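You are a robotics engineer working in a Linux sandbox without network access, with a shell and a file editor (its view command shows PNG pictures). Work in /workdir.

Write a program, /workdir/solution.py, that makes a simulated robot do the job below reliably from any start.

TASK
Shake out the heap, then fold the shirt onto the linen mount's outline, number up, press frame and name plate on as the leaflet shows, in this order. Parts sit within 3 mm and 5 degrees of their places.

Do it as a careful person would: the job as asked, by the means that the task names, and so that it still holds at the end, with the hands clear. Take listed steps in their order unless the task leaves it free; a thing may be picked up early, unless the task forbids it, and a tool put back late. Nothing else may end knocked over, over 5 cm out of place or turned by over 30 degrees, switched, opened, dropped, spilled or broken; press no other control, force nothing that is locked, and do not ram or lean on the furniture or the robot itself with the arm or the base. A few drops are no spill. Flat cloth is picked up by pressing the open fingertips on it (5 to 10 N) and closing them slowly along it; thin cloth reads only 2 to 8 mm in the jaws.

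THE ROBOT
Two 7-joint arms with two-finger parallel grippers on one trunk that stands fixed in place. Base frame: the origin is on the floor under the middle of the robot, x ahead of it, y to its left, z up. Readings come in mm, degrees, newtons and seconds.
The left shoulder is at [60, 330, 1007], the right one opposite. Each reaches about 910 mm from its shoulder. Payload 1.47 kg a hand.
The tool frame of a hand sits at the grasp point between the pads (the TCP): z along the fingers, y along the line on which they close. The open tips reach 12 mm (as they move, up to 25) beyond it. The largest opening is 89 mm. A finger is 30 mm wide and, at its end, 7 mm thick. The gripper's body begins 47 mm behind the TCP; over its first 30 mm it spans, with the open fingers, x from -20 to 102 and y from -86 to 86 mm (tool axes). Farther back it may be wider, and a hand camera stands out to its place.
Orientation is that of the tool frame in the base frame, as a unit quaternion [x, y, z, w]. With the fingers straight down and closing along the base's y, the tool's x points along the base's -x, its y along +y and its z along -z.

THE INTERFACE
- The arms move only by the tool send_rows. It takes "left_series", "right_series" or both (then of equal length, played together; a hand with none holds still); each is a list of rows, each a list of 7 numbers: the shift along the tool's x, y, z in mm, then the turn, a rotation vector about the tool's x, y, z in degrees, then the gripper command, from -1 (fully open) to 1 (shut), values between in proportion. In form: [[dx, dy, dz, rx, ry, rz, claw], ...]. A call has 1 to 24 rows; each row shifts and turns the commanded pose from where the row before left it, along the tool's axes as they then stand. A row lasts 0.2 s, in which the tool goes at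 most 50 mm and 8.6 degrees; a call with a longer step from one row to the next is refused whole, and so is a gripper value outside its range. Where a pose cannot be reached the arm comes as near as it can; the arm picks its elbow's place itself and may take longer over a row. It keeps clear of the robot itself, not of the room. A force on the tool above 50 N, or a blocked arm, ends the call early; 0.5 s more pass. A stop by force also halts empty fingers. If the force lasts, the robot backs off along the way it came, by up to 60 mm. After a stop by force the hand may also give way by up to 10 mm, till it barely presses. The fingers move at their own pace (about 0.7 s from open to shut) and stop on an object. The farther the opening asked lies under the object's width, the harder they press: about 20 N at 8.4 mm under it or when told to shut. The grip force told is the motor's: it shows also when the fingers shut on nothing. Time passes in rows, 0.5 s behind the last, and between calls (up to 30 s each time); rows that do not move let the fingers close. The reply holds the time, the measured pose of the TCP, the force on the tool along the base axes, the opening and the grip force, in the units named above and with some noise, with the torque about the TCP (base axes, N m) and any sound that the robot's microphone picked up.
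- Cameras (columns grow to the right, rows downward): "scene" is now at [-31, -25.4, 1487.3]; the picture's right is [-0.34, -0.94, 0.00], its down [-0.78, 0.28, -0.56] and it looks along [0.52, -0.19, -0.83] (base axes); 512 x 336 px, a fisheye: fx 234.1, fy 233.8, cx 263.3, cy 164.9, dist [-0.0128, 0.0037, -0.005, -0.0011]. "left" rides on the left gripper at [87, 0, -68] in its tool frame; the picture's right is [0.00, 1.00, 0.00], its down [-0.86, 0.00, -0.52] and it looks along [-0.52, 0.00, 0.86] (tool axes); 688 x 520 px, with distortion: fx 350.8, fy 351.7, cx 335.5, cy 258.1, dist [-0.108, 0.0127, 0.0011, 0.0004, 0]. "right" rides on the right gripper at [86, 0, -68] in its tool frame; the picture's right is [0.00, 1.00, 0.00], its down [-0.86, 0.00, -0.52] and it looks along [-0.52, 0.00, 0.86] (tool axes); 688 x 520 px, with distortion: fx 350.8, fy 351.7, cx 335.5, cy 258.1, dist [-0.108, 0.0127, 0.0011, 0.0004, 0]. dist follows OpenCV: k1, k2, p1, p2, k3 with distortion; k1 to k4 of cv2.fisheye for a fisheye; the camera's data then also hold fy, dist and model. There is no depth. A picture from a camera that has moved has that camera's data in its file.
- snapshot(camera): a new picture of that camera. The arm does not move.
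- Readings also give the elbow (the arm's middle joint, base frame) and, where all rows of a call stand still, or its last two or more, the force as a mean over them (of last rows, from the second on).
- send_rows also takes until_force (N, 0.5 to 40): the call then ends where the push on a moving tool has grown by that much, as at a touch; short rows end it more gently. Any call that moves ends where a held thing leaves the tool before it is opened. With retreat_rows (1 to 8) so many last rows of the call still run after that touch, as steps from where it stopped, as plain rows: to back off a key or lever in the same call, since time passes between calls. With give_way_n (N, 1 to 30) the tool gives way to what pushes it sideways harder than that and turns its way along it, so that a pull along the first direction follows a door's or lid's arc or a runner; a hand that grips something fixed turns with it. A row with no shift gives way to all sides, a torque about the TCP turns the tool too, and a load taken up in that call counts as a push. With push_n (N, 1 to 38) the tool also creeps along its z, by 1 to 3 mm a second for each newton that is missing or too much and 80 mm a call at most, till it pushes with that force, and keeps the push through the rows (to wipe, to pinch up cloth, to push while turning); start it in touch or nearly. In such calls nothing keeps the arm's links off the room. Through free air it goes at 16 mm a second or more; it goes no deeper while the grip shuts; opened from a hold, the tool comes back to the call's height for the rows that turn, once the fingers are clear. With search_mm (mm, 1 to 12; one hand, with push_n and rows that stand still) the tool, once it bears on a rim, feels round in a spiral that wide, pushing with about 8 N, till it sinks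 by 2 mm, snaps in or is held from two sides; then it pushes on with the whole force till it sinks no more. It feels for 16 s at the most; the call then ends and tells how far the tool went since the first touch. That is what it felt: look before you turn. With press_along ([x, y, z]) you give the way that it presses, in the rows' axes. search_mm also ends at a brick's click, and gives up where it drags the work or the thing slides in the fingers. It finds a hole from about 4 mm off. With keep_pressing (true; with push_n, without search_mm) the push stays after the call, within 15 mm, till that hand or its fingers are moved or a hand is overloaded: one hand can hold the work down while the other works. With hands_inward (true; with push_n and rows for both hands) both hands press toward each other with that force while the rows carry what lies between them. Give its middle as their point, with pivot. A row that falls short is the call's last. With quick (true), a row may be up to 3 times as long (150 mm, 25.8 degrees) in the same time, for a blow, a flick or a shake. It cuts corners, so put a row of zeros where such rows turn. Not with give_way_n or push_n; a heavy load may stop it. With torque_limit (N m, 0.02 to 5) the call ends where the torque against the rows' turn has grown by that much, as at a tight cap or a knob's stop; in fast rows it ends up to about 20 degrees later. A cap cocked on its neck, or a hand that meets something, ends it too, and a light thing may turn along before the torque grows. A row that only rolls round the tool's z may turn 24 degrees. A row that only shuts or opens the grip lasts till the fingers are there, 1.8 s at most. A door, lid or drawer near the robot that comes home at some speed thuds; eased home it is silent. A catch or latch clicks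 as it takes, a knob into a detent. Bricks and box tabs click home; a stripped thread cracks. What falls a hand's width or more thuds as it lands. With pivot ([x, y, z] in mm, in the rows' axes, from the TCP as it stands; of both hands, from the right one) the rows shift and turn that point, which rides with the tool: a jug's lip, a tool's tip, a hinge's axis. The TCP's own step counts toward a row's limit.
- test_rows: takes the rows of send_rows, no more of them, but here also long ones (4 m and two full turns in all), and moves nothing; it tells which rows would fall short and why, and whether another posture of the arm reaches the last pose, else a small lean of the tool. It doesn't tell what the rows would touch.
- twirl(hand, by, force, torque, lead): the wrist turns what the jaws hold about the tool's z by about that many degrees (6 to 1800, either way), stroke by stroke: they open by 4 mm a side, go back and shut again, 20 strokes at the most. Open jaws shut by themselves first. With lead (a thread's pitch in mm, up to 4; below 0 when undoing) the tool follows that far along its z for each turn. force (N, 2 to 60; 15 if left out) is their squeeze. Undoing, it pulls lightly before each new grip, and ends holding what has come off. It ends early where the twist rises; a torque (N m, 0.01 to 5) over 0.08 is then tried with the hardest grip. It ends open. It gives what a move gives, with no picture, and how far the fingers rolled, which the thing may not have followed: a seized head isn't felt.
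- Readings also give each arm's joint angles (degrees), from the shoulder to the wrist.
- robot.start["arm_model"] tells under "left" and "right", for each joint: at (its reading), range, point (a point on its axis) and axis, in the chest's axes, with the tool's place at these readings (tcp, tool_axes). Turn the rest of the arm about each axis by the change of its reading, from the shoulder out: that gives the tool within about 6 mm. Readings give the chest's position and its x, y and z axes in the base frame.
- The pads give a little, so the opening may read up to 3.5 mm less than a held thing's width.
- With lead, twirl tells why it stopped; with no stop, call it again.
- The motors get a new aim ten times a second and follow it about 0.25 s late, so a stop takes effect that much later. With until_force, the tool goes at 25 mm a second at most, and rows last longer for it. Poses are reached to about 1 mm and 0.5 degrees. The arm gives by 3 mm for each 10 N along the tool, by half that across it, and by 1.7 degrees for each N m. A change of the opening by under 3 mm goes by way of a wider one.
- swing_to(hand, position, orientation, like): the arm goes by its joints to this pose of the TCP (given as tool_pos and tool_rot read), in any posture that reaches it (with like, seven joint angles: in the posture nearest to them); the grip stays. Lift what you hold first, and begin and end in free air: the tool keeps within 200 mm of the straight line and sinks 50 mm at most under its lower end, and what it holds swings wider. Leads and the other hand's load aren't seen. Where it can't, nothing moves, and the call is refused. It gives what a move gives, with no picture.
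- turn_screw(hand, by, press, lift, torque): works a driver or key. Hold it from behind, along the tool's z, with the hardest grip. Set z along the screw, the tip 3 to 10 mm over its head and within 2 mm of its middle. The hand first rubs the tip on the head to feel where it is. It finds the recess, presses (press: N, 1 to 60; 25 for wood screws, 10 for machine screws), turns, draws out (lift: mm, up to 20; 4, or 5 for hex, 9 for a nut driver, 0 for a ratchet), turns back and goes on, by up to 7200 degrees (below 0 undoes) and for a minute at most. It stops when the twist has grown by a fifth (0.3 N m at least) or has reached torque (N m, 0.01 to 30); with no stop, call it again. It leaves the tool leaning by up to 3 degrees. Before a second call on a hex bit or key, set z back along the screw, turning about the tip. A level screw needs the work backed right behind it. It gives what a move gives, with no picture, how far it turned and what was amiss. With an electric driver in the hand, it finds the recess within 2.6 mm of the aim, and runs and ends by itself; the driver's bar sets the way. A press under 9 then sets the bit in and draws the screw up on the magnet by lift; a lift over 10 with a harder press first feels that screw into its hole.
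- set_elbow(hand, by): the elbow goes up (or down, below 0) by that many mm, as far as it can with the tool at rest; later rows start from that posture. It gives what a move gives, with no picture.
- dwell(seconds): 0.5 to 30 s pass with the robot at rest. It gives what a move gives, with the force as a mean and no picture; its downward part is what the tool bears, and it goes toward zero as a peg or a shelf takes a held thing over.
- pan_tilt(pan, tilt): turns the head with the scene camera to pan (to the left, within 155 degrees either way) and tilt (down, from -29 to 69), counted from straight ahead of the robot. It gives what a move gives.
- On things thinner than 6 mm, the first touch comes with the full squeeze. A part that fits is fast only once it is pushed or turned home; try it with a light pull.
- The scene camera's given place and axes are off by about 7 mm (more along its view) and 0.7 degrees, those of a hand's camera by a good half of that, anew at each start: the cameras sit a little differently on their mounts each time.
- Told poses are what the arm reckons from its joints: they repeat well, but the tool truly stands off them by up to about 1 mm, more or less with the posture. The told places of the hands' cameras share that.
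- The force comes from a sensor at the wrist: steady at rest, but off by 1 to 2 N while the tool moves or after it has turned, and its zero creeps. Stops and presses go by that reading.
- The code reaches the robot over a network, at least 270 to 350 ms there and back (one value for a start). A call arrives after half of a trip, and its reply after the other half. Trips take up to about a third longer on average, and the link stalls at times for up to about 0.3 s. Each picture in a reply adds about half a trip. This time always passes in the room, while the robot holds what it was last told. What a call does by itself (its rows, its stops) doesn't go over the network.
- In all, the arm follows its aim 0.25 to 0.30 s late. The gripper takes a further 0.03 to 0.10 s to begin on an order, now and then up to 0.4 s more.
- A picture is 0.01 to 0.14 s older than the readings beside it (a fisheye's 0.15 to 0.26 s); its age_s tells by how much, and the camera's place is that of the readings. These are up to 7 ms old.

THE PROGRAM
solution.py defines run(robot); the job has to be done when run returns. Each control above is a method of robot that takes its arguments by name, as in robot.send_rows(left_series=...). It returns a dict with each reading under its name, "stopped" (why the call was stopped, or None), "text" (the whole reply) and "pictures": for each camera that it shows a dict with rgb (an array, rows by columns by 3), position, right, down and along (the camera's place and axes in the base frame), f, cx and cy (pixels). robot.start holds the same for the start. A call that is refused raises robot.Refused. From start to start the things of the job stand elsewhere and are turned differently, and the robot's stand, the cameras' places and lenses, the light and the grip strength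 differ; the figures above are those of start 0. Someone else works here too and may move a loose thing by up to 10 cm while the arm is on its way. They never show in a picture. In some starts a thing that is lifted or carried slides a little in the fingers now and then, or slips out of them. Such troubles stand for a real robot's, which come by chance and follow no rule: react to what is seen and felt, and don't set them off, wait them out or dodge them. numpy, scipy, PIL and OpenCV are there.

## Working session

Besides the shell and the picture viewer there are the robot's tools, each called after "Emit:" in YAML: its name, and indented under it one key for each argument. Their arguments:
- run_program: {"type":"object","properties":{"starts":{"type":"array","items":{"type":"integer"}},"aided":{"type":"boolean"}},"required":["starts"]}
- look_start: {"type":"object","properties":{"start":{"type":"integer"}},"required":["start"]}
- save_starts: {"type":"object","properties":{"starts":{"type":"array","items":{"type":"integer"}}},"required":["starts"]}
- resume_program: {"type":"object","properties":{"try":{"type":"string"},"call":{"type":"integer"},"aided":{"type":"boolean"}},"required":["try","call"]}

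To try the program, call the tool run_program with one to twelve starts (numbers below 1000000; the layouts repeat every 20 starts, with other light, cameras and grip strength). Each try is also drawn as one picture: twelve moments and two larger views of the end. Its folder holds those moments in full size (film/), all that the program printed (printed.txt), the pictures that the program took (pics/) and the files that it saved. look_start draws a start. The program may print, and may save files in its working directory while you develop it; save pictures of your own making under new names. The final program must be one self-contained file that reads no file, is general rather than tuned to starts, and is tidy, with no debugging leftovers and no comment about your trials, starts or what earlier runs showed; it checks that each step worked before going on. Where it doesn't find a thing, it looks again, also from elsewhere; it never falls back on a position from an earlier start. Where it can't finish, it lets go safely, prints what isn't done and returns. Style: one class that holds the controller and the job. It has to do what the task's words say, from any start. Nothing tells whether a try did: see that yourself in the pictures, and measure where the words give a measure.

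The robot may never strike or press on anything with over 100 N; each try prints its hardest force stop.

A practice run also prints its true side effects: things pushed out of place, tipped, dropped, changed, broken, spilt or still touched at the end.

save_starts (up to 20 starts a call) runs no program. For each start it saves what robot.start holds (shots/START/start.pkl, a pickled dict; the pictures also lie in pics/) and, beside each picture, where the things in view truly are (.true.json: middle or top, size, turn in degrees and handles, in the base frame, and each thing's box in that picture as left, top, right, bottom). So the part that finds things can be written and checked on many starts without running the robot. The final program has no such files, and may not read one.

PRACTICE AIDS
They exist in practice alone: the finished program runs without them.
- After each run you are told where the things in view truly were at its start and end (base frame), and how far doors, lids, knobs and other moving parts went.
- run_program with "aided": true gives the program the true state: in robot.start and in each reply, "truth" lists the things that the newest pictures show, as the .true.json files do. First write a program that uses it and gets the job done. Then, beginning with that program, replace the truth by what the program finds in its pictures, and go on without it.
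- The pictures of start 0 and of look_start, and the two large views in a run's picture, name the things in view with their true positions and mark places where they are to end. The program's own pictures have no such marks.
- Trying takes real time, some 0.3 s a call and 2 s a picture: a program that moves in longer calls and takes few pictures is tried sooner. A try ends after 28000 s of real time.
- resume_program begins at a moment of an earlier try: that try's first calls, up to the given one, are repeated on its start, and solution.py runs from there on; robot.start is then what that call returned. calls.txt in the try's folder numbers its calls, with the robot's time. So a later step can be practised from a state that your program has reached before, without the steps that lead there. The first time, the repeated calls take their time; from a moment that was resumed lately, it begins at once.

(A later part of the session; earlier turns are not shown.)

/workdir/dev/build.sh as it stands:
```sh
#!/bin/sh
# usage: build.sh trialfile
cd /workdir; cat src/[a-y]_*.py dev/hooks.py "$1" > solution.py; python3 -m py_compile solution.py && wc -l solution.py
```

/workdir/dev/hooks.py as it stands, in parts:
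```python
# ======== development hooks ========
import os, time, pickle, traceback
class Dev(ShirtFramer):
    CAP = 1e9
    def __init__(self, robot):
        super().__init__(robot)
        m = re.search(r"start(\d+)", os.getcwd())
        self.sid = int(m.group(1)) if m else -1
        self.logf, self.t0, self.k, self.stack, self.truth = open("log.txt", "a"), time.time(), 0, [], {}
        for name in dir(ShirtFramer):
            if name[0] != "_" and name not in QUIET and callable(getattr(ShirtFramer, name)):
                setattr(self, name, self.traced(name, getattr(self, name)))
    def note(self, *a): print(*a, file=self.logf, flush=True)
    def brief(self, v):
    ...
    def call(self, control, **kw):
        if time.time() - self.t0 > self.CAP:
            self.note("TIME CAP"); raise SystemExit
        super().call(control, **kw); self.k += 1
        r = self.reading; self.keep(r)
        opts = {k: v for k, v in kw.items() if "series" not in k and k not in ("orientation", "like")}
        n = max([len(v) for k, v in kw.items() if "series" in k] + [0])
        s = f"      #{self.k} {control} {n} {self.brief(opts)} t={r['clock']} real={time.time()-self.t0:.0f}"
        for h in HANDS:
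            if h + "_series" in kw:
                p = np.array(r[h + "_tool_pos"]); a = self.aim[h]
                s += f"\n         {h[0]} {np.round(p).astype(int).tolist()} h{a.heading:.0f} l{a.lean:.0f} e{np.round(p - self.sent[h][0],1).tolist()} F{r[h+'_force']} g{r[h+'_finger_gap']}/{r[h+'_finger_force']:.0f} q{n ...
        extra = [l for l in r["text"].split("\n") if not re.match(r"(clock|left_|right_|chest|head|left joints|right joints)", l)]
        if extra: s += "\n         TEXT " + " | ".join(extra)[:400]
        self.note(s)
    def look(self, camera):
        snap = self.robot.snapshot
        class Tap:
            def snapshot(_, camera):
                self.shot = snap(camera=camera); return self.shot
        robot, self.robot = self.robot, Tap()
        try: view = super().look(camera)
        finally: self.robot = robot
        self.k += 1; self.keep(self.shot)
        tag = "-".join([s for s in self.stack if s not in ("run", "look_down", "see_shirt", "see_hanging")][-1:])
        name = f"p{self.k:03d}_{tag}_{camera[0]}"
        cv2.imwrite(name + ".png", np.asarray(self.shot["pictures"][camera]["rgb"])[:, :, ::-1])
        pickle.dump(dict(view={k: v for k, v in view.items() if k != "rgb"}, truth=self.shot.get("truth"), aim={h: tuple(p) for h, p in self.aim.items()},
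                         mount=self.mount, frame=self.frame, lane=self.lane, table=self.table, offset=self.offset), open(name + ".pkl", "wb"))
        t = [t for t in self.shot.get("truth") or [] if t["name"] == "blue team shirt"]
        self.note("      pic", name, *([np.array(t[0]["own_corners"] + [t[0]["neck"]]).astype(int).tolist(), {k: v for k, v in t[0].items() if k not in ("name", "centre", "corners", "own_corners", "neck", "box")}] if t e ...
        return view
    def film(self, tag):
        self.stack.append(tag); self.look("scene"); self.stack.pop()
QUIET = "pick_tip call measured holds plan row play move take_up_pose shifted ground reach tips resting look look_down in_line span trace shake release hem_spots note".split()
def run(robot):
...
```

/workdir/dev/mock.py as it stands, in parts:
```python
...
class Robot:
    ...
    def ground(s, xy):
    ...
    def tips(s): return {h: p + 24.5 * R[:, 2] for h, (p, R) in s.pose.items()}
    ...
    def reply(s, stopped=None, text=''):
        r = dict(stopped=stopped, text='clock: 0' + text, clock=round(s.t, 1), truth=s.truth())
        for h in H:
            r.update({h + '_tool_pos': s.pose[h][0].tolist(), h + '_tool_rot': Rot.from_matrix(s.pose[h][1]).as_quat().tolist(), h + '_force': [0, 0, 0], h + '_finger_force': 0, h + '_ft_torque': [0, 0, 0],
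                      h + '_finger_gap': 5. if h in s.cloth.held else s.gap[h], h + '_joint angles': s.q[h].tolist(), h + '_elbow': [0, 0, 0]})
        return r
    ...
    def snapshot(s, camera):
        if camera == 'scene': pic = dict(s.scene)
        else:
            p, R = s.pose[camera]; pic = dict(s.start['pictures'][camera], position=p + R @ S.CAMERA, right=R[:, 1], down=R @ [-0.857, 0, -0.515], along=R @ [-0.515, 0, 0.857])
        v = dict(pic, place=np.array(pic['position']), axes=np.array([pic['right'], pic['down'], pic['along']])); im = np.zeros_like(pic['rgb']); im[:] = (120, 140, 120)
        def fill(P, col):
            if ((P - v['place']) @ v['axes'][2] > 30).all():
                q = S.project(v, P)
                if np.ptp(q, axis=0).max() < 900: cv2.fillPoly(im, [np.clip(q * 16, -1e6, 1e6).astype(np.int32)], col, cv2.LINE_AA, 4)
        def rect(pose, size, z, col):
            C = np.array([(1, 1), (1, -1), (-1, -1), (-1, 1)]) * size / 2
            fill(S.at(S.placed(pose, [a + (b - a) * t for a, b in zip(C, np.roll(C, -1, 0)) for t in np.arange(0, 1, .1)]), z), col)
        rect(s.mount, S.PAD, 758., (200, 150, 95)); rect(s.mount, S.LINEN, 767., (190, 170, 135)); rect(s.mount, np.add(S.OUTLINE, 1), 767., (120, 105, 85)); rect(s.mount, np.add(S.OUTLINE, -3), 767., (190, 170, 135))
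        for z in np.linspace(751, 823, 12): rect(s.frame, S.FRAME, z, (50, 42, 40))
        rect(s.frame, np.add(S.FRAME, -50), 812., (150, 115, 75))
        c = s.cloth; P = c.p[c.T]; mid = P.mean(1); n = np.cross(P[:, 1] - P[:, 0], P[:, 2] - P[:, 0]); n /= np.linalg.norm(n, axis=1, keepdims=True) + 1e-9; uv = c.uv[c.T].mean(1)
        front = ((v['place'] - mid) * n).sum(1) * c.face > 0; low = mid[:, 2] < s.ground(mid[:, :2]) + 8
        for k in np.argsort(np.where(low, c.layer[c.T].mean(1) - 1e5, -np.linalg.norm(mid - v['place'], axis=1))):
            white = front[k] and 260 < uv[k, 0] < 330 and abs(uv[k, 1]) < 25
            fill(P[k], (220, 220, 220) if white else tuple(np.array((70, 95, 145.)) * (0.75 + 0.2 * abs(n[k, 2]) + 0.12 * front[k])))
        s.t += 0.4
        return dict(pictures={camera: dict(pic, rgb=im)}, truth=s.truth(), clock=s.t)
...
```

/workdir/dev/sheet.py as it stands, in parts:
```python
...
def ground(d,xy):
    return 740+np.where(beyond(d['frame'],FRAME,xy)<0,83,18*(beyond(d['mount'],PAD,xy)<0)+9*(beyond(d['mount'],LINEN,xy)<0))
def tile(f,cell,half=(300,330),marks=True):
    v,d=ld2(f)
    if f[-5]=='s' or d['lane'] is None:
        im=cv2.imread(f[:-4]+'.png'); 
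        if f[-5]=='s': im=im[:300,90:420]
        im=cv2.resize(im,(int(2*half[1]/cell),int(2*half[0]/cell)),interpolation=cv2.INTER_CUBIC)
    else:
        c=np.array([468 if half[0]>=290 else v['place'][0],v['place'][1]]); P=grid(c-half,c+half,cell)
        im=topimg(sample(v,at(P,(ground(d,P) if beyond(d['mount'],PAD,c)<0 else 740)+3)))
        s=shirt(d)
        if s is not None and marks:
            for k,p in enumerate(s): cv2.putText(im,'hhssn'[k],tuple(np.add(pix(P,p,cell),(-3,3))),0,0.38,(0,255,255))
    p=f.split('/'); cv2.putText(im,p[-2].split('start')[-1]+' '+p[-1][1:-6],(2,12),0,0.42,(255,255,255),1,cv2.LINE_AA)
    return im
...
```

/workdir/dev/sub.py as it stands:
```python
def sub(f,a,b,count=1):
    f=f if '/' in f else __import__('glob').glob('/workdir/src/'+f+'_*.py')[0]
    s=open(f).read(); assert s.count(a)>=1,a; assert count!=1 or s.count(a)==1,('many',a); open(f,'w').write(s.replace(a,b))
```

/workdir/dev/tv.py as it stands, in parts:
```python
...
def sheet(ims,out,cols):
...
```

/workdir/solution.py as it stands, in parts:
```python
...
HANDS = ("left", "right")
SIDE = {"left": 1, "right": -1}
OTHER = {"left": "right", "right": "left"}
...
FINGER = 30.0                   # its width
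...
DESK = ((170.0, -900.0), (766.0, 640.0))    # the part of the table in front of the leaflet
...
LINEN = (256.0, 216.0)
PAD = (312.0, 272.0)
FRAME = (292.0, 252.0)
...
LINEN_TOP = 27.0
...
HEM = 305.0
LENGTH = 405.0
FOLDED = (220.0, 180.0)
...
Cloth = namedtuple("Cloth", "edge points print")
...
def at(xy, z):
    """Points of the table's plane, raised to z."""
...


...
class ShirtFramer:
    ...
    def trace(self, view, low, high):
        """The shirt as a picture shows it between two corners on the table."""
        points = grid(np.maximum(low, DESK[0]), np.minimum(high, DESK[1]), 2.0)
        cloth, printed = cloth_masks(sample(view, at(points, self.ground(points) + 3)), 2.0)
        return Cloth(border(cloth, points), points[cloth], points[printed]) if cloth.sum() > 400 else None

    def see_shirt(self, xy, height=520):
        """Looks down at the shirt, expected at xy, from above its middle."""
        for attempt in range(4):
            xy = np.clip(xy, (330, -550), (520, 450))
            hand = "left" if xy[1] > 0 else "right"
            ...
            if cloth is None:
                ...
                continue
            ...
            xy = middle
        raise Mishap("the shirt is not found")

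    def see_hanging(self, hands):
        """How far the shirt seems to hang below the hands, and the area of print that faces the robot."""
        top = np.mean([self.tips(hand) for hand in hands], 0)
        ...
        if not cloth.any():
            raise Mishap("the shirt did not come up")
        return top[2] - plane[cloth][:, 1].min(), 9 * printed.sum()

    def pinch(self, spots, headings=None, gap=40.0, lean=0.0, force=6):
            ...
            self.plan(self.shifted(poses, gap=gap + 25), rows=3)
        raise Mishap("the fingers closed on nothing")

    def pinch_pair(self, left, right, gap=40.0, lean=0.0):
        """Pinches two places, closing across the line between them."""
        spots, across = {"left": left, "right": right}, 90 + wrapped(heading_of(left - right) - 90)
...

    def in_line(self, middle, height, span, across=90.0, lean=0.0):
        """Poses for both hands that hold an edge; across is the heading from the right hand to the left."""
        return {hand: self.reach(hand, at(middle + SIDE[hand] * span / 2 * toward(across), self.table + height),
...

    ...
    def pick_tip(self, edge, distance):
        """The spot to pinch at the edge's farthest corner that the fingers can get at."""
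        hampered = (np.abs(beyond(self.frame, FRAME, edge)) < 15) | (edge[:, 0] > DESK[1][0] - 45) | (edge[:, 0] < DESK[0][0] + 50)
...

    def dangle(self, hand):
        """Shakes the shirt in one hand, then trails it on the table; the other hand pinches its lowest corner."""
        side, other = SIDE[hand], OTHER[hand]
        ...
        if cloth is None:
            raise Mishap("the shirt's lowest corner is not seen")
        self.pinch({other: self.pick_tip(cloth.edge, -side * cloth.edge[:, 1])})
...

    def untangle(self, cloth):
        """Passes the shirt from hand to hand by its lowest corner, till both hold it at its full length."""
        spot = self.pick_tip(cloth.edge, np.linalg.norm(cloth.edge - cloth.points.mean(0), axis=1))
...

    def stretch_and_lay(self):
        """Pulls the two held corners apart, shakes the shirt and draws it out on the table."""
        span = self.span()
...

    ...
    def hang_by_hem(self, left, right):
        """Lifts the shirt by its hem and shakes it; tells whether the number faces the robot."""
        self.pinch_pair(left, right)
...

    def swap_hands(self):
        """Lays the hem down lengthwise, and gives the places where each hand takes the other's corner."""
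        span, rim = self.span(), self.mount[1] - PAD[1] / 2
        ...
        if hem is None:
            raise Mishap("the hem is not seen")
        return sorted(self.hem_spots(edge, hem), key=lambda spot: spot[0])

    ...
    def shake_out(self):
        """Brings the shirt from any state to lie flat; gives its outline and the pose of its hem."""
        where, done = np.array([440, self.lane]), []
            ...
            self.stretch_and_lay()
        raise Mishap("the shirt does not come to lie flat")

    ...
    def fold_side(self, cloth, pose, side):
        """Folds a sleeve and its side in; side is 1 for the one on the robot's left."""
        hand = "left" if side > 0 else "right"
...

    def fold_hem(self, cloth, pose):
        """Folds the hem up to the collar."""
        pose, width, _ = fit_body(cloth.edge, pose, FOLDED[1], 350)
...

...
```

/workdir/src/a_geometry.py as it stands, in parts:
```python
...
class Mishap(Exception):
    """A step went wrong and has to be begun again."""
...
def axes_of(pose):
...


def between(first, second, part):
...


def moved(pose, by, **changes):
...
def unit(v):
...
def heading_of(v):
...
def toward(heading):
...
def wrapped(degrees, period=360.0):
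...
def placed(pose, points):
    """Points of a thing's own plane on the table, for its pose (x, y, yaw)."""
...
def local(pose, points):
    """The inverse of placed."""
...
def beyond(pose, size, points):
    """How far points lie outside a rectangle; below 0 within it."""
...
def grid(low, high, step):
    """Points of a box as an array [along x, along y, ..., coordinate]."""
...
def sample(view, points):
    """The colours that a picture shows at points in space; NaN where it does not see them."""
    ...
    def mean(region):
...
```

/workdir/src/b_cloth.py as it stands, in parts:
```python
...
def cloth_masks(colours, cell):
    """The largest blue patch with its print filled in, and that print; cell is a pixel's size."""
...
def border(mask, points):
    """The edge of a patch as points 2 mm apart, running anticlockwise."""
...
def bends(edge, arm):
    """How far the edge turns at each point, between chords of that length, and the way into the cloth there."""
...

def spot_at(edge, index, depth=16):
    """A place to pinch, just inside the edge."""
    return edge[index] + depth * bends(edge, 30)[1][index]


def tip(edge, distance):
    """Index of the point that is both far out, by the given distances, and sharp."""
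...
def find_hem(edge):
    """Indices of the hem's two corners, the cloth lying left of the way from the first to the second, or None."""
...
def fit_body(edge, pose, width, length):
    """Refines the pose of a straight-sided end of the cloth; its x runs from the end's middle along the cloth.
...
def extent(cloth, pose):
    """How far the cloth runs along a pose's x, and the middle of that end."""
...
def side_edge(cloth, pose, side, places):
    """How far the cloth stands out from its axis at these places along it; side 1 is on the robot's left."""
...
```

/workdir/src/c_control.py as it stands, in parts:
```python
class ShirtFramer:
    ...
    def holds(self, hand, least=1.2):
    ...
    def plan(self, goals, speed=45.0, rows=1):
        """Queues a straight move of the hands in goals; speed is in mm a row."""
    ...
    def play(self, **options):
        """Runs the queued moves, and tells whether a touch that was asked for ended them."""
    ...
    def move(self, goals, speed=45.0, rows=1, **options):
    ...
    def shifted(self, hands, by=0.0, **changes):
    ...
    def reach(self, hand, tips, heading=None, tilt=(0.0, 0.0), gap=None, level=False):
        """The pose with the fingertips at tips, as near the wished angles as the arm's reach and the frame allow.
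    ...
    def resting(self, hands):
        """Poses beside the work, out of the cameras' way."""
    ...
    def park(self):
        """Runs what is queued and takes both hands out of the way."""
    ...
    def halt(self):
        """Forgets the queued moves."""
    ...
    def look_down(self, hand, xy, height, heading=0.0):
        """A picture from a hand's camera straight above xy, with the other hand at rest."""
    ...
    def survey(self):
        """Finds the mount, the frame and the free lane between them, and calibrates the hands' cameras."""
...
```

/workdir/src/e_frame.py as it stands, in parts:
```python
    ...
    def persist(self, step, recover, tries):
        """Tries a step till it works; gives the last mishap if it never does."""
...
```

```bash
cd /workdir; cat > src/d_shirt.py <<'E'

    # ---- Handling cloth

    def trace(self, view, low, high, thickness=3.0):
        """The shirt as a picture shows it between two corners on the table."""
        points = grid(np.maximum(low, DESK[0]), np.minimum(high, DESK[1]), 2.0)
        cloth, printed = cloth_masks(sample(view, at(points, self.ground(points) + thickness)), 2.0)
        return Cloth(border(cloth, points), points[cloth], points[printed]) if cloth.sum() > 400 else None

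    def see_shirt(self, xy, height=520, thickness=3.0):
        """Looks down at the shirt, expected at xy, from above its middle."""
        self.park()
        for attempt in range(4):
            xy = np.clip(xy, (330, -550), (520, 450))
            view = self.look_down("left" if xy[1] > 0 else "right", xy, height)
            cloth = self.trace(view, xy - 450, xy + 450, thickness) or self.trace(self.look("scene"), *DESK)
            if cloth is None:
                xy = np.array([420, self.lane + 300 * (-1) ** attempt])
                continue
            middle = (cloth.edge.min(0) + cloth.edge.max(0)) / 2
            if cloth.edge[:, 0].max() > xy[0] + 0.44 * height:
                middle[0] = max(middle[0], xy[0] + 61)
            if attempt > 1 or np.all(np.abs(np.clip(middle, (330, -550), (520, 450)) - xy) < (60, 130)):
                return cloth
            xy = middle
        raise Mishap("the shirt is not found")

    def see_hanging(self, hands):
        """How far the shirt seems to hang below the hands, and the area of print that faces the robot."""
        top = np.mean([self.tips(hand) for hand in hands], 0)
        plane = grid((top[1] - 200, self.table + 20), (top[1] + 200, top[2]), 3.0)
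        cloth, printed = cloth_masks(sample(self.look("scene"), np.insert(plane, 0, top[0], axis=-1)), 3.0)
        if not cloth.any():
            raise Mishap("the shirt did not come up")
        return top[2] - plane[cloth][:, 1].min(), 9 * printed.sum()

    def hampered(self, spots):
        """Tells at which places the frame, the pad's steps or the table's ends are in a pinch's way."""
        return ((np.abs(beyond(self.frame, FRAME.size, spots)) < 15) | (np.abs(beyond(self.mount, PAD, spots) + 12) < 36)
                | (spots[..., 0] > DESK[1][0] - 45) | (spots[..., 0] < DESK[0][0] + 45))

    def pinch(self, spots, headings=None, gap=40.0, lean=0.0):
        """Presses the open fingertips on the cloth and closes them slowly; lean sets the wrists apart."""
        poses = {}
        for hand, spot in spots.items():
            floor = self.ground(spot + grid((-20, -20), (21, 21), 20)).max()
            pose = self.reach(hand, at(spot, floor + 6), (headings or {}).get(hand), (0, lean * SIDE[hand]), gap, level=True)
            poses[hand] = moved(pose, Z * FINGER / 2 * abs(np.sin(np.radians(pose.lean))))
        self.plan({hand: moved(pose, 110 * Z) for hand, pose in poses.items()}, 90)
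        self.plan({hand: moved(pose, 12 * Z) for hand, pose in poses.items()})
        for _ in range(2):
            self.move(poses)
            self.plan(poses, rows=2)
            self.plan(self.shifted(poses, gap=0.0), rows=4)
            self.move(self.shifted(poses), push_n=6)
            poses = {hand: pose._replace(gap=gap + 25) for hand, pose in poses.items() if not self.holds(hand)}
            if not poses:
                return
            self.plan(self.shifted(poses, 20 * Z))
            self.plan(self.shifted(poses, gap=gap + 25), rows=3)
        raise Mishap("the fingers closed on nothing")

    def pinch_pair(self, left, right, gap=40.0, lean=0.0):
        """Pinches two places, closing across the line between them."""
        spots, across = {"left": left, "right": right}, 90 + wrapped(heading_of(left - right) - 90)
        outward = {"left": across, "right": across - 180}
        headings = {hand: outward[hand] - 180 * SIDE[hand] * (outward[hand] * SIDE[hand] > 150) for hand in HANDS}
        self.plan(self.resting(HANDS), 100)
        self.pinch(spots, headings, gap, lean)
        self.grip_turn = {hand: self.aim[hand].heading - across for hand in HANDS}

    def in_line(self, middle, height, span, across=90.0, lean=0.0):
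        """Poses for both hands that hold an edge; across is the heading from the right hand to the left."""
        return {hand: self.reach(hand, at(middle + SIDE[hand] * span / 2 * toward(across), self.table + height),
                                 across + self.grip_turn[hand], (0, lean * SIDE[hand])) for hand in HANDS}

    def span(self):
        return np.linalg.norm(self.tips("left") - self.tips("right"))

    def shake(self, hands, rise):
        for by in (rise, -rise, rise, -rise):
            self.plan(self.shifted(hands, by * Z), 140)
        self.move(self.shifted(hands), rows=2)

    def lift_off(self, hands, rise):
        """Queues a move straight up that keeps the hands' angles as far as their reach allows."""
        poses = {}
        for hand in hands:
            along = axes_of(self.aim[hand])[:, 2]
            poses[hand] = self.reach(hand, self.tips(hand) + rise * Z, self.aim[hand].heading,
                                     np.degrees(np.arctan(along[:2] / along[2])))
        self.plan(poses, 55)

    def release(self, hands, away=(0.0, 0.0), brush=0.0):
        """Opens the fingers, giving way so that they do not push the cloth, brushes its ridge over and lifts them off."""
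        self.plan(self.shifted(hands, at(away, 0.0), gap=32.0), rows=2)
        self.plan(self.shifted(hands, at(brush * unit(away), 0.0)), 15)
        self.plan(self.shifted(hands, at(away, 25.0)), 15)
        self.lift_off(hands, 110)

    def put_cloth_down(self):
        """Lowers whatever cloth is held, lets go and takes the hands away."""
        self.halt()
        holding = [hand for hand in HANDS if self.holds(hand) and self.tips(hand)[2] > self.table + 130]
        with suppress(Mishap):
            if len(holding) == 1:
                self.plan(self.resting([OTHER[holding[0]]]), 90)
                self.plan({hand: self.reach(hand, at((430, self.lane), self.tips(hand)[2])) for hand in holding}, 60)
            self.move({hand: self.reach(hand, at(self.tips(hand), self.table + 120), self.aim[hand].heading) for hand in holding})
        with suppress(Mishap):
            self.release(HANDS)
            self.play()
        self.park()

    # ---- Shaking out

    def pick_tip(self, edge, distance):
        """The spot to pinch at the edge's farthest corner that the fingers can get at."""
        spots = edge + 16 * bends(edge, 30)[1]
        return spots[tip(edge, distance - 300 * self.hampered(spots))]

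    def dangle(self, hand):
        """Shakes the shirt in one hand, then trails it on the table; the other hand pinches its lowest corner."""
        side, other = SIDE[hand], OTHER[hand]
        under = np.array([430.0, side * max(side * self.lane - 150, -130)])
        self.lift_off([hand], 180)
        self.plan({hand: self.reach(hand, at(under, self.table + 600), tilt=(0, 45 * side))} | self.resting([other]), 80)
        self.shake([hand], -130)
        length = self.see_hanging([hand])[0] - 35
        end = under + (0, side * 300)
        self.plan({hand: self.reach(hand, at(under, self.table + length + 20), tilt=(0, 35 * side))}, 70)
        self.plan({hand: self.reach(hand, at(end, self.table + max(length - 230, 120)), tilt=(0, 15 * side))}, 55)
        self.plan({other: self.reach(other, at(under, self.table + 240), gap=89.0, level=True)}, 100)
        self.move(self.shifted([other]))
        cloth = self.trace(self.look(other), under - 260, under + 260)
        if cloth is None:
            raise Mishap("the shirt's lowest corner is not seen")
        self.pinch({other: self.pick_tip(cloth.edge, -side * cloth.edge[:, 1])})
        return length

    def untangle(self, cloth):
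        """Passes the shirt from hand to hand by its lowest corner, till both hold it at its full length."""
        spot = self.pick_tip(cloth.edge, np.linalg.norm(cloth.edge - cloth.points.mean(0), axis=1))
        hand = "left" if spot[1] > self.lane / 2 else "right"
        self.plan(self.resting([OTHER[hand]]), 100)
        self.pinch({hand: spot})
        for passes in range(5):
            if self.dangle(hand) > 425 - 15 * max(passes - 2, 0) or passes == 4:
                break
            self.plan(self.shifted([hand], gap=50.0), rows=2)
            self.plan(self.shifted([hand], (0, 60 * SIDE[hand], 50)) | self.shifted([OTHER[hand]], 60 * Z), 80)
            hand = OTHER[hand]
        self.grip_turn = {"left": 0.0, "right": -180.0}

    def stretch_and_lay(self):
        """Pulls the two held corners apart, shakes the shirt and draws it out on the table."""
        span = self.span()
        self.plan({hand: moved(self.aim[hand], Z * max(self.table + 150 - self.aim[hand].place[2], 0)) for hand in HANDS}, 60)
        self.plan(self.in_line((360, self.lane), 410, span, lean=20), 70)
        self.move(self.shifted(HANDS))
        self.move({hand: moved(self.aim[hand], SIDE[hand] * (540 - span) / 2 * Y) for hand in HANDS}, 10, until_force=3)
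        span = self.span() - 8
        self.plan(self.in_line((360, self.lane), 410, span, lean=20))
        self.shake(HANDS, 120)
        self.plan(self.in_line((250, self.lane), 360, span, lean=20), 60)
        self.plan(self.in_line((615, self.lane), 110, span), 60)
        self.plan(self.in_line((640, self.lane), 20, span - 20))
        self.release(HANDS)

    def far_corners(self, edge):
        """The corner that hung lowest and the held one farthest from it, if these lie far enough apart."""
        ends = [self.pick_tip(edge, side * edge[:, 1] + edge[:, 0] / 2) for side in (1, -1)]
        depth = (edge - ends[0]) @ toward(heading_of(ends[0] - ends[1]) + 90)
        apart = np.max([np.linalg.norm(edge - end, axis=1) for end in ends], 0)
        low = self.pick_tip(edge, apart - 1000 * (depth < 0.7 * depth.max()))
        far = max(ends, key=lambda end: np.linalg.norm(end - low))
        return [low, far] if depth.max() > 150 and np.linalg.norm(far - low) > 340 else None

    def hem_spots(self, edge):
        """The places to pinch at the hem's corners, if it shows."""
        hem = find_hem(edge)
        if hem is None:
            return None
        first, second = edge[list(hem)]
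        along = unit(second - first)
        inward = toward(heading_of(along) + 90)
        return [first + 18 * along + 14 * inward, second - 18 * along + 14 * inward]

    def hang_by_hem(self, left, right):
        """Lifts the shirt by its hem and shakes it; tells whether the number faces the robot."""
        self.pinch_pair(left, right)
        span = np.linalg.norm(left - right)
        self.plan(self.shifted(HANDS, 150 * Z), 60)
        self.plan(self.in_line((360, self.lane), 530, span, lean=10), 70)
        self.shake(HANDS, -100)
        return self.see_hanging(HANDS)[1] > 500

    def swap_hands(self):
        """Lays the hem down lengthwise, and gives the places where each hand takes the other's corner."""
        span, rim = self.span(), self.mount[1] - PAD[1] / 2
        self.plan(self.in_line((430, rim), 470, span, 45.0, 15), 70)
        self.plan(self.in_line((450, rim + 110), 380, span, 0.0, 20), 70)
        self.plan(self.in_line((450, rim - 170), 22, span, 0.0, 20), 60)
        self.release(HANDS, (0, -8))
        spots = self.hem_spots(self.see_shirt(np.array([450, rim - 50])).edge)
        if spots is None:
            raise Mishap("the hem is not seen")
        return sorted(spots, key=lambda spot: spot[0])

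    def turn_sleeves_back(self):
        """Trails the hanging shirt's back on the table, so that its sleeves do not curl under its front."""
        span = self.span()
        self.plan(self.in_line((540, self.lane), 440, span, lean=10), 60)
        self.plan(self.in_line((270, self.lane), 150, span), 55)
        self.plan(self.in_line((250, self.lane), 480, span, lean=10), 55)

    def lay_face_down(self):
        """Draws the hanging shirt out beside the mount, the collar toward the robot and a sleeve on the linen."""
        span, lane = self.span(), self.mount[1] - PAD[1] / 2 - 105
        self.plan(self.in_line((215, lane), 455, span, lean=10), 50)
        self.plan(self.shifted(HANDS), rows=2)
        self.plan(self.in_line((650, lane), 45, span), 60)
        self.plan(self.in_line((670, lane), 12, span), 20)
        self.release(HANDS, (8, 0), self.hem_brush)

    def flat_pose(self, cloth, shoulders):
        """The pose of the hem, if the shirt lies spread out face down with its shoulders at least that wide."""
        far = np.percentile(cloth.points[:, 0], 98)
        guess = (far + 8, cloth.points[cloth.points[:, 0] > far - 150, 1].mean(), 180.0)
        pose, width, stray = fit_body(cloth.edge, guess, HEM, 200)
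        length, collar = extent(cloth, pose)
        if abs(width - HEM) > 25 or stray > 12 or length < LENGTH - 55 or abs(collar) > 35 or abs(pose[2] - 180) > 15:
            return None
        pose[2] += np.degrees(collar / length)
        narrowest = min(side_edge(cloth, pose, side, [length - 65])[0] for side in (1, -1))
        return pose if len(cloth.print) < 100 and narrowest > shoulders else None

    def shake_out(self):
        """Brings the shirt from any state to lie flat; gives its outline and the pose of its hem."""
        where, done = np.array([440, self.lane]), []
        for _ in range(16):
            cloth = self.see_shirt(where)
            where, hem = np.array([480, self.lane + 40]), self.hem_spots(cloth.edge)
            pose = self.flat_pose(cloth, self.shoulders - 15 * done.count("hem"))
            if pose is not None and "hem" in done:
                return cloth, pose
            try:
                if hem and done[-3:] != ["hem"] * 3 and done[-2:] != ["hem", "mishap"]:
                    done.append("hem")
                    if self.hang_by_hem(*sorted(hem, key=lambda spot: -spot[1])):
                        self.hang_by_hem(*self.swap_hands())
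                    else:
                        self.turn_sleeves_back()
                    self.lay_face_down()
                    continue
                corners_apart = done[-1:] in (["untangle"], ["corners"]) and done[-2:] != ["corners"] * 2 and self.far_corners(cloth.edge)
                if corners_apart:
                    done.append("corners")
                    self.pinch_pair(*sorted(corners_apart, key=lambda spot: -spot[1]))
                else:
                    done.append("untangle")
                    self.untangle(cloth)
                self.stretch_and_lay()
            except Mishap:
                done.append("mishap")
                self.put_cloth_down()
        raise Mishap("the shirt does not come to lie flat")

    # ---- Folding

    def fold_over(self, targets, tilt, rest, arc):
        """Carries pinched edges over, sets them down and lets go; arc holds pairs of a share of the way and a rise."""
        starts = {hand: self.aim[hand] for hand in targets}
        ends = {hand: self.reach(hand, at(target, self.ground(target) + rest), starts[hand].heading, tilt[hand])
                for hand, target in targets.items()}
        for k in range(len(arc[min(targets)])):
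            self.plan({hand: moved(between(starts[hand], ends[hand], arc[hand][k][0]), arc[hand][k][1] * Z) for hand in targets}, 30)
        self.plan(ends, 20)
        way = np.mean([unit((ends[hand].place - starts[hand].place)[:2]) for hand in targets], 0)
        self.release(targets, 5 * way)

    def fold_side(self, cloth, pose, side):
        """Folds a sleeve and its side in; side is 1 for the one on the robot's left."""
        hand = "left" if side > 0 else "right"
        cross, length = OTHER[hand], extent(cloth, pose)[0]

        def spot(along, out):
            return placed(pose, (along, -side * out))

        along = {hand: 34.0, cross: length - 118}
        out = {h: side_edge(cloth, pose, side, [along[h]])[0] - 17 for h in HANDS}
        while out[cross] > 150 and beyond(self.frame, FRAME.size, spot(along[cross], out[cross])) < 82:
            out[cross] -= 3
        self.plan(self.resting(HANDS), 100)
        self.pinch({cross: spot(along[cross], out[cross])}, {cross: 0.0})
        climbed = self.ground(spot(along[cross], out[cross])) - self.table
        self.plan(self.shifted([cross], 15 * Z), 15)
        aside = at(spot(along[cross], min(out[cross] - 15, 160)), self.table + 50 + climbed / 2)
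        self.plan({cross: self.reach(cross, aside, self.aim[cross].heading, (0, -35 * side))}, 30)
        self.pinch({hand: spot(along[hand], out[hand])}, {hand: 0.0})
        out[cross] += climbed / 3
        self.fold_over({h: spot(along[h], FOLDED[1] + self.side_slack - out[h]) for h in HANDS},
                       {hand: (0, -10 * side), cross: (0, -25 * side)}, 15,
                       {hand: ((0.1, 18), (0.4, 32), (0.75, 22)), cross: ((0.2, 35), (0.45, 42), (0.8, 22))})

    def tuck_in(self, pose, side):
        """Draws a folded side farther in where it stands out."""
        for tucks in range(4):
            cloth = self.see_shirt(placed(pose, (LENGTH / 2, 0)), thickness=7)
            places = np.arange(15, extent(cloth, pose)[0] - 20, 10)
            edge = side_edge(cloth, pose, side, places)
            self.note("edge", edge.round().astype(int).tolist())
            excess = edge.max() - FOLDED[1] / 2
            if excess < 10 or tucks == 3:
                break
            hand = "left" if placed(pose, (0, 0))[1] + 200 * side > 0 else "right"
            along = np.clip(np.average(places, weights=np.maximum(edge - edge.max() + 6, 0) * (np.abs(places - places[edge.argmax()]) < 60)), 25, places[-1] - 15)
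            start = edge.max() - 28
            self.plan(self.resting(HANDS), 100)
            self.pinch({hand: placed(pose, (along, -side * start))}, {hand: 0.0}, gap=30.0)
            self.fold_over({hand: placed(pose, (along, -side * (start - 1.6 * excess)))}, {hand: (0, 0)}, 15, {hand: ((0.3, 12), (0.7, 12))})
        self.require(excess < 14 and np.percentile(edge, 30) > FOLDED[1] / 2 - 16, "a side is not folded straight")
        return cloth

    def fold_hem(self, cloth, pose):
        """Folds the hem up to the collar."""
        length = extent(cloth, pose)[0]
        start = local(pose, cloth.edge)[:, 0].clip(-40, 40)
        start = np.percentile(start[start < 40], 35) + 14
        out = {hand: SIDE[hand] * (side_edge(cloth, pose, SIDE[hand], [start + 15])[0] - 26) for hand in HANDS}
        self.pinch_pair(*(placed(pose, (start, -out[hand])) for hand in HANDS), lean=12)
        end = 2 * (length - FOLDED[0]) - start + self.hem_slack
        self.fold_over({hand: placed(pose, (end, -out[hand])) for hand in HANDS}, {hand: (0, 12 * SIDE[hand]) for hand in HANDS}, 24,
                       dict.fromkeys(HANDS, ((0.12, 75), (0.4, 135), (0.65, 128), (0.9, 62))))

    def see_packet(self, xy, heading):
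        """The folded shirt's outline, the pose of its fold with x toward the collar, its length and its width."""
        cloth = self.see_shirt(xy, 420, thickness=12)
        along = cloth.edge @ toward(heading)
        middle = (cloth.edge.min(0) + cloth.edge.max(0)) / 2
        guess = middle + toward(heading) * (np.percentile(along, 8) - middle @ toward(heading))
        pose, width, _ = fit_body(cloth.edge, (*guess, heading), FOLDED[1], 170)
        return cloth, pose, extent(cloth, pose)[0], width

    def lay_on_mount(self, fold, length, width, target):
        """Lifts the folded shirt by its fold and draws it onto the mount, collar first, so that the number comes up."""
        span, hang, side = width - 54, length - 25, np.sign(toward(fold[2])[0])
        self.pinch_pair(*(placed(fold, (self.fold_inset, side * SIDE[hand] * span / 2)) for hand in HANDS), gap=self.fold_gap, lean=12)
        floor, across = self.ground(fold[:2]) - self.table, 90 + wrapped(fold[2], 180)
        for along, rise in ((0.15, 0.35), (0.5, 0.78), (0.85, 1.05)):
            self.plan(self.in_line(placed(fold, (self.fold_inset + along * hang, 0)), floor + rise * hang, span, across, 12), 35)
        self.plan(self.in_line(placed(fold, (length - 20, 0)), LINEN_TOP + hang + 45, span, across, 12), 35)
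        across, touch = 90 + target[2], length / 2 + 15
        self.plan(self.in_line(placed(target, (touch, 0)), LINEN_TOP + hang + 45, span, across, 12), 35)
        self.move(self.shifted(HANDS), rows=3)
        self.film("hang")
        for along, rise in ((0.03, 1.05), (0.2, 0.85), (0.6, 0.5), (0.92, 0.17)):
            self.plan(self.in_line(placed(target, (touch - along * hang, 0)), LINEN_TOP + rise * hang, span, across, 12), 30)
        self.plan(self.in_line(placed(target, (20 - length / 2, 0)), LINEN_TOP + 12, span, across, 12), 15)
        self.release(HANDS, -5 * toward(target[2]), self.fold_brush)

    def require(self, fact, complaint):
        if not fact:
            raise Mishap(complaint)

    def mount_shirt(self):
        """Shakes the shirt out, folds it as the leaflet shows and lays it within the mount's outline."""
        cloth, pose = self.shake_out()
        for side in (-1, 1):
            self.fold_side(cloth, pose, side)
            cloth = self.tuck_in(pose, side)
        self.fold_hem(cloth, pose)
        cloth, fold, length, width = self.see_packet(placed(pose, (0.75 * LENGTH, 0)), pose[2])
        self.require(abs(length - FOLDED[0]) < 22 and abs(width - FOLDED[1]) < 22, "the folded shirt has not the outline's size")
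        target = self.mount.copy()
        for _ in range(3):
            self.lay_on_mount(fold, length, width, target)
            cloth, fold, length, width = self.see_packet(self.mount[:2], self.mount[2])
            self.require(abs(length - FOLDED[0]) < 22 and abs(width - FOLDED[1]) < 22 and len(cloth.print) > 150, "the fold came apart")
            q = local(self.mount, cloth.edge)
            off = np.array([*(q.min(0) + q.max(0)) / 2, fold[2] - self.mount[2]])
            self.note("off", off.round(1), "size", np.ptp(q, axis=0).round(), "out", beyond(self.mount, FOLDED, cloth.edge).max().round(1))
            if beyond(self.mount, FOLDED, cloth.edge).max() < 12 and np.all(np.abs(off) < (12, 12, 5)):
                return
            target = target - 0.7 * off
        raise Mishap("the shirt does not lie within the outline")
E
python3 - <<'E'
exec(open('/workdir/dev/sub.py').read())
sub('b','''def spot_at(edge, index, depth=16):
    """A place to pinch, just inside the edge."""
    return edge[index] + depth * bends(edge, 30)[1][index]


''','')
f='/workdir/dev/hooks.py'
sub(f,'import os, time, pickle, traceback','import os, re, time, pickle, traceback')
sub(f,'h{a.heading:.0f} l{a.lean:.0f}','h{a.heading:.0f} l{a.lean:.0f} r{a.roll:.0f}')
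sub(f,'mount=self.mount, frame=self.frame,','mount=self.mount, frame=self.frame, rim=self.rim,')
sub(f,'QUIET = "pick_tip','QUIET = "hampered lift_off on_rails astride halt persist pick_tip')
sub(f,'shake release hem_spots note"','shake release note require"')
sub(f,'''    CAP = 1e9
''','''    CAP = 1e9
    hem_brush, fold_brush, fold_inset, fold_gap, side_slack, hem_slack, shoulders = 0, 0, 14, 40.0, 4, 0, 150
''')
sub(f,'''("run", "look_down", "see_shirt", "see_hanging")''','''("run", "look_down", "see_shirt", "see_hanging", "locate")''')
sub(f,'''        return view
    def film''','''        for t in self.shot.get("truth") or []:
            if t["name"] in ("glazed box frame", "name plate", "box frame board", "linen mount") and {"fit_frame", "fit_plate"} & set(self.stack):
                self.note("        true", t["name"], t["centre"], t["yaw"] + 90, t["tilt"], t["foot_top_z"])
        return view
    def film''')
sub('/workdir/dev/sheet.py',"beyond(d['frame'],FRAME,xy)","beyond(d['frame'],FRAME.size,xy)")
sub('/workdir/dev/sheet.py',"beyond(d['mount'],LINEN,xy)","beyond(d['mount'],MOUNT.size,xy)")
sub('/workdir/dev/sheet.py',"d['lane'] is None","d['frame'] is None")
f='/workdir/dev/mock.py'
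sub(f,'S.FRAME','S.FRAME.size',0); sub(f,'S.LINEN','S.MOUNT.size',0); sub(f,'S.OUTLINE','(226,186)',0)
sub(f,"(50, 42, 40)","(52, 42, 44)")
sub(f,"h + '_finger_force': 0","h + '_finger_force': 20 * (s.gap[h] < 1)")
E
cat > dev/t2.py <<'E'
class Trial(Dev):
    def require(self, fact, complaint):
        if not fact: self.note("REQUIRE FAILED", complaint)
    def run(self):
        self.survey(); self.mount_shirt()
E
dev/build.sh dev/t2.py; time python3 dev/mock.py 0 flat; grep -v "^      " /tmp/mock/m_start0/log.txt | cut -c1-220 | tail -70
```

```text
1250 solution.py
CRASH
   > fold_over({right:[371.0, -51.6]},{right:(0,0)},15,{right:((0.3,12),(0.7,12))}) 
   > see_shirt([465.8, 1.7]) {thickness:7}
    > park() 
   < see_shirt = Cloth(A=928,print=0)
edge [76, 80, 85, 86, 86, 84, 85, 85, 85, 84, 84, 84, 84, 83, 80, 81, 81, 79, 74, 75, 75, 75, 71, 67, 75, 84, 84, 84, 87, 92, 92, 92, 87, 79, 71, 62, 52]
  < tuck_in = Cloth(A=928,print=0)
  > fold_side(Cloth(A=928,print=0),[683.2, 9.8, 182.1],1) 
   > pinch({right:[396.6, 161.1]},{right:0.0}) 
   > pinch({left:[644.4, 137.0]},{left:0.0}) 
   > fold_over({left:[647.1, 63.9],right:[402.2, 12.4]},{left:(0,-10),right:(0,-25)},15,{left:((0.1,18),(0.4,32),(0.8,22)),right:((0.2,35),(0.5,42),(0.8,22))}) 
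  > tuck_in([683.2, 9.8, 182.1],1) 
   > see_shirt([465.8, 1.7]) {thickness:7}
    > park() 
   < see_shirt = Cloth(A=613,print=0)
edge [81, 81, 80, 80, 80, 81, 81, 80, 80, 80, 81, 81, 81, 80, 82, 82, 82, 78, 80, 80, 80, 79, 77, 77, 78, 78, 78, 83, 83, 84, 84, 84, 84, 82, 79, 79, 78]
  < tuck_in = Cloth(A=613,print=0)
  > fold_hem(Cloth(A=613,print=0),[683.2, 9.8, 182.1]) 
   > pinch_pair([661.9, 63.5],[666.1, -48.5]) {lean:12}
    > pinch({left:[661.9, 63.5],right:[666.1, -48.5]},{left:92.1,right:-87.9},40.0,12) 
   > fold_over({left:[342.9, 51.5],right:[347.1, -60.4]},{left:(0,12),right:(0,-12)},24,{left:((0.1,75),(0.4,135),(0.7,128),(0.9,62)),right:((0.1,75),(0.4,135),(0.7,128),(0.9,62))}) 
  > see_packet([357.2, -2.4],182.1) 
   > see_shirt([357.2, -2.4],420) {thickness:12}
    > park() 
   < see_shirt = Cloth(A=332,print=0)
  < see_packet = (Cloth(A=332,print=0),[491.8, 6.5, 184.9],203.5,167.0)
  > lay_on_mount([491.8, 6.5, 184.9],203.5,167.0,[380.0, 249.0, -0.0]) 
   > pinch_pair([473.0, 61.6],[482.6, -51.0]) {gap:40.0,lean:12}
    > pinch({left:[473.0, 61.6],right:[482.6, -51.0]},{left:94.9,right:-85.1},40.0,12) 
  > see_packet([380.0, 249.0],-0.0) 
   > see_shirt([380.0, 249.0],420) {thickness:12}
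    > park() 
   < see_shirt = Cloth(A=389,print=412)
  < see_packet = (Cloth(A=389,print=412),[269.0, 254.4, 2.6],210.8,204.2)
REQUIRE FAILED the fold came apart
off [-9.2  8.   2.6] size [222. 212.] out 24.0
  > lay_on_mount([269.0, 254.4, 2.6],210.8,204.2,[386.5, 243.4, -1.8]) 
   > pinch_pair([279.7, 330.1],[286.4, 180.0]) {gap:40.0,lean:12}
    > pinch({left:[279.7, 330.1],right:[286.4, 180.0]},{left:92.6,right:-87.4},40.0,12) 
  > see_packet([380.0, 249.0],-0.0) 
   > see_shirt([380.0, 249.0],420) {thickness:12}
    > park() 
   < see_shirt = Cloth(A=456,print=1344)
  < see_packet = (Cloth(A=456,print=1344),[283.4, 244.4, -6.5],216.3,230.1)
REQUIRE FAILED the fold came apart
off [  7.  -19.3  -6.5] size [214. 265.] out 62.0
  > lay_on_mount([283.4, 244.4, -6.5],216.3,230.1,[381.6, 256.9, 2.8]) 
   > pinch_pair([307.3, 330.3],[287.3, 155.4]) {gap:40.0,lean:12}
    > pinch({left:[307.3, 330.3],right:[287.3, 155.4]},{left:83.5,right:-96.5},40.0,12) 
  > see_packet([380.0, 249.0],-0.0) 
   > see_shirt([380.0, 249.0],420) {thickness:12}
    > park() 
   < see_shirt = Cloth(A=555,print=1508)
  < see_packet = (Cloth(A=555,print=1508),[284.3, 265.2, 0.9],212.4,275.1)
REQUIRE FAILED the fold came apart
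off [ 4.  17.7  0.9] size [228. 308.] out 81.9
  ! mount_shirt: the shirt does not lie within the outline
 ! run: the shirt does not lie within the outline
Traceback (most recent call last):
  File "/workdir/solution.py", line 1242, in run
    try: job.run()
  File "/workdir/solution.py", line 1193, in g
    try: r = f(*a, **kw)
  File "/workdir/solution.py", line 1250, in run
    self.survey(); self.mount_shirt()
  File "/workdir/solution.py", line 1193, in g
    try: r = f(*a, **kw)
  File "/workdir/solution.py", line 952, in mount_shirt
    raise Mishap("the shirt does not lie within the outline")
solution.Mishap: the shirt does not lie within the outline

real	0m37.126s
user	0m35.549s
sys	0m0.353s
```

```bash
cd /workdir
cat > dev/t3.py <<'E'
POLY = np.array([(0,-152),(240,-152),(235,-205),(315,-238),(385,-150),(420,-55),(405,0),(420,55),(385,150),(315,238),(235,205),(240,152),(0,152)], float)
class Trial(Dev):
    air = False
    AIR = True
    def move(self, goals, speed=45.0, rows=1, **options):
        if self.air: options = {}
        return super().move(goals, speed, rows, **options)
    def holds(self, hand, least=1.2): return self.air or super().holds(hand, least)
    def fake(self, pose, poly):
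        e = np.vstack([np.linspace(a, b, int(np.linalg.norm(b - a) / 2) + 1) for a, b in zip(poly, np.roll(poly, -1, 0))])
        return Cloth(placed(pose, e), placed(pose, e), np.zeros((0, 2)))
    def see_hanging(self, hands): return 450, 0
    def film(self, tag): pass
    def air_test(self):
        self.air = True; self.table += 100; self.park()
        rim = self.mount[1] - 136
        def tryit(f, *a):
            try: f(*a); self.park()
            except Mishap as e: self.note("AIR FAIL", f.__name__, e); print("AIR FAIL", f.__name__, e); self.put_cloth_down()
        def swap():
            self.hang_by_hem(np.array([600, self.lane + 135]), np.array([600, self.lane - 135]))
            self.see_shirt = lambda *a, **k: (self.park(), Cloth(None, None, None))[1]
            self.hem_spots = lambda e: [np.array([315, rim - 160]), np.array([585, rim - 160])]
            self.hang_by_hem(*self.swap_hands()); self.turn_sleeves_back(); self.lay_face_down()
        tryit(swap)
        pose = np.array([665, rim - 105, 180.0]); cloth = self.fake(pose, POLY)
        for side in (-1, 1): tryit(self.fold_side, cloth, pose, side)
        tryit(self.fold_hem, self.fake(pose, np.clip(POLY, -90, (500, 90))), pose)
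        tryit(self.lay_on_mount, np.array([465, rim - 105, 180.0]), 220, 180, self.mount.copy())
        tryit(self.lay_on_mount, self.mount - (110, 0, 0), 220, 180, self.mount.copy())
        del self.see_shirt
        self.air = False; self.table -= 100
    def run(self):
        self.note(self.persist(self.survey, self.halt, 3))
        if self.AIR and self.sid in (0, 2, 5, 7, 9, 16): self.air_test()
        for _ in range(3):
            try:
                cloth = self.see_shirt(np.array([440, self.lane]))
                self.park(); spot = cloth.points.mean(0)
                self.move({"left": self.reach("left", at(spot, self.table + 130), gap=60.0, level=True)}, 90)
                self.move(self.shifted(["left"], -100 * Z), 20)
                self.plan(self.shifted(["left"], gap=0.0), rows=4)
                self.lift_off(["left"], 330)
                self.plan({"left": self.reach("left", at((660, self.mount[1] + 10), self.table + 380))}, 70)
                self.plan(self.shifted(["left"]), rows=2)
                self.plan({"left": self.reach("left", at((690, self.mount[1] + 10), self.table + 60))}, 70)
                self.release(["left"]); self.park()
                break
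            except Mishap: self.put_cloth_down()
        for step in (self.fit_frame, self.fit_plate):
            m = self.persist(step, self.set_down, 4)
            print(step.__name__, m); self.note("RESULT", m)
            if m: break
E
dev/build.sh dev/t3.py
```

```text
1298 solution.py
```

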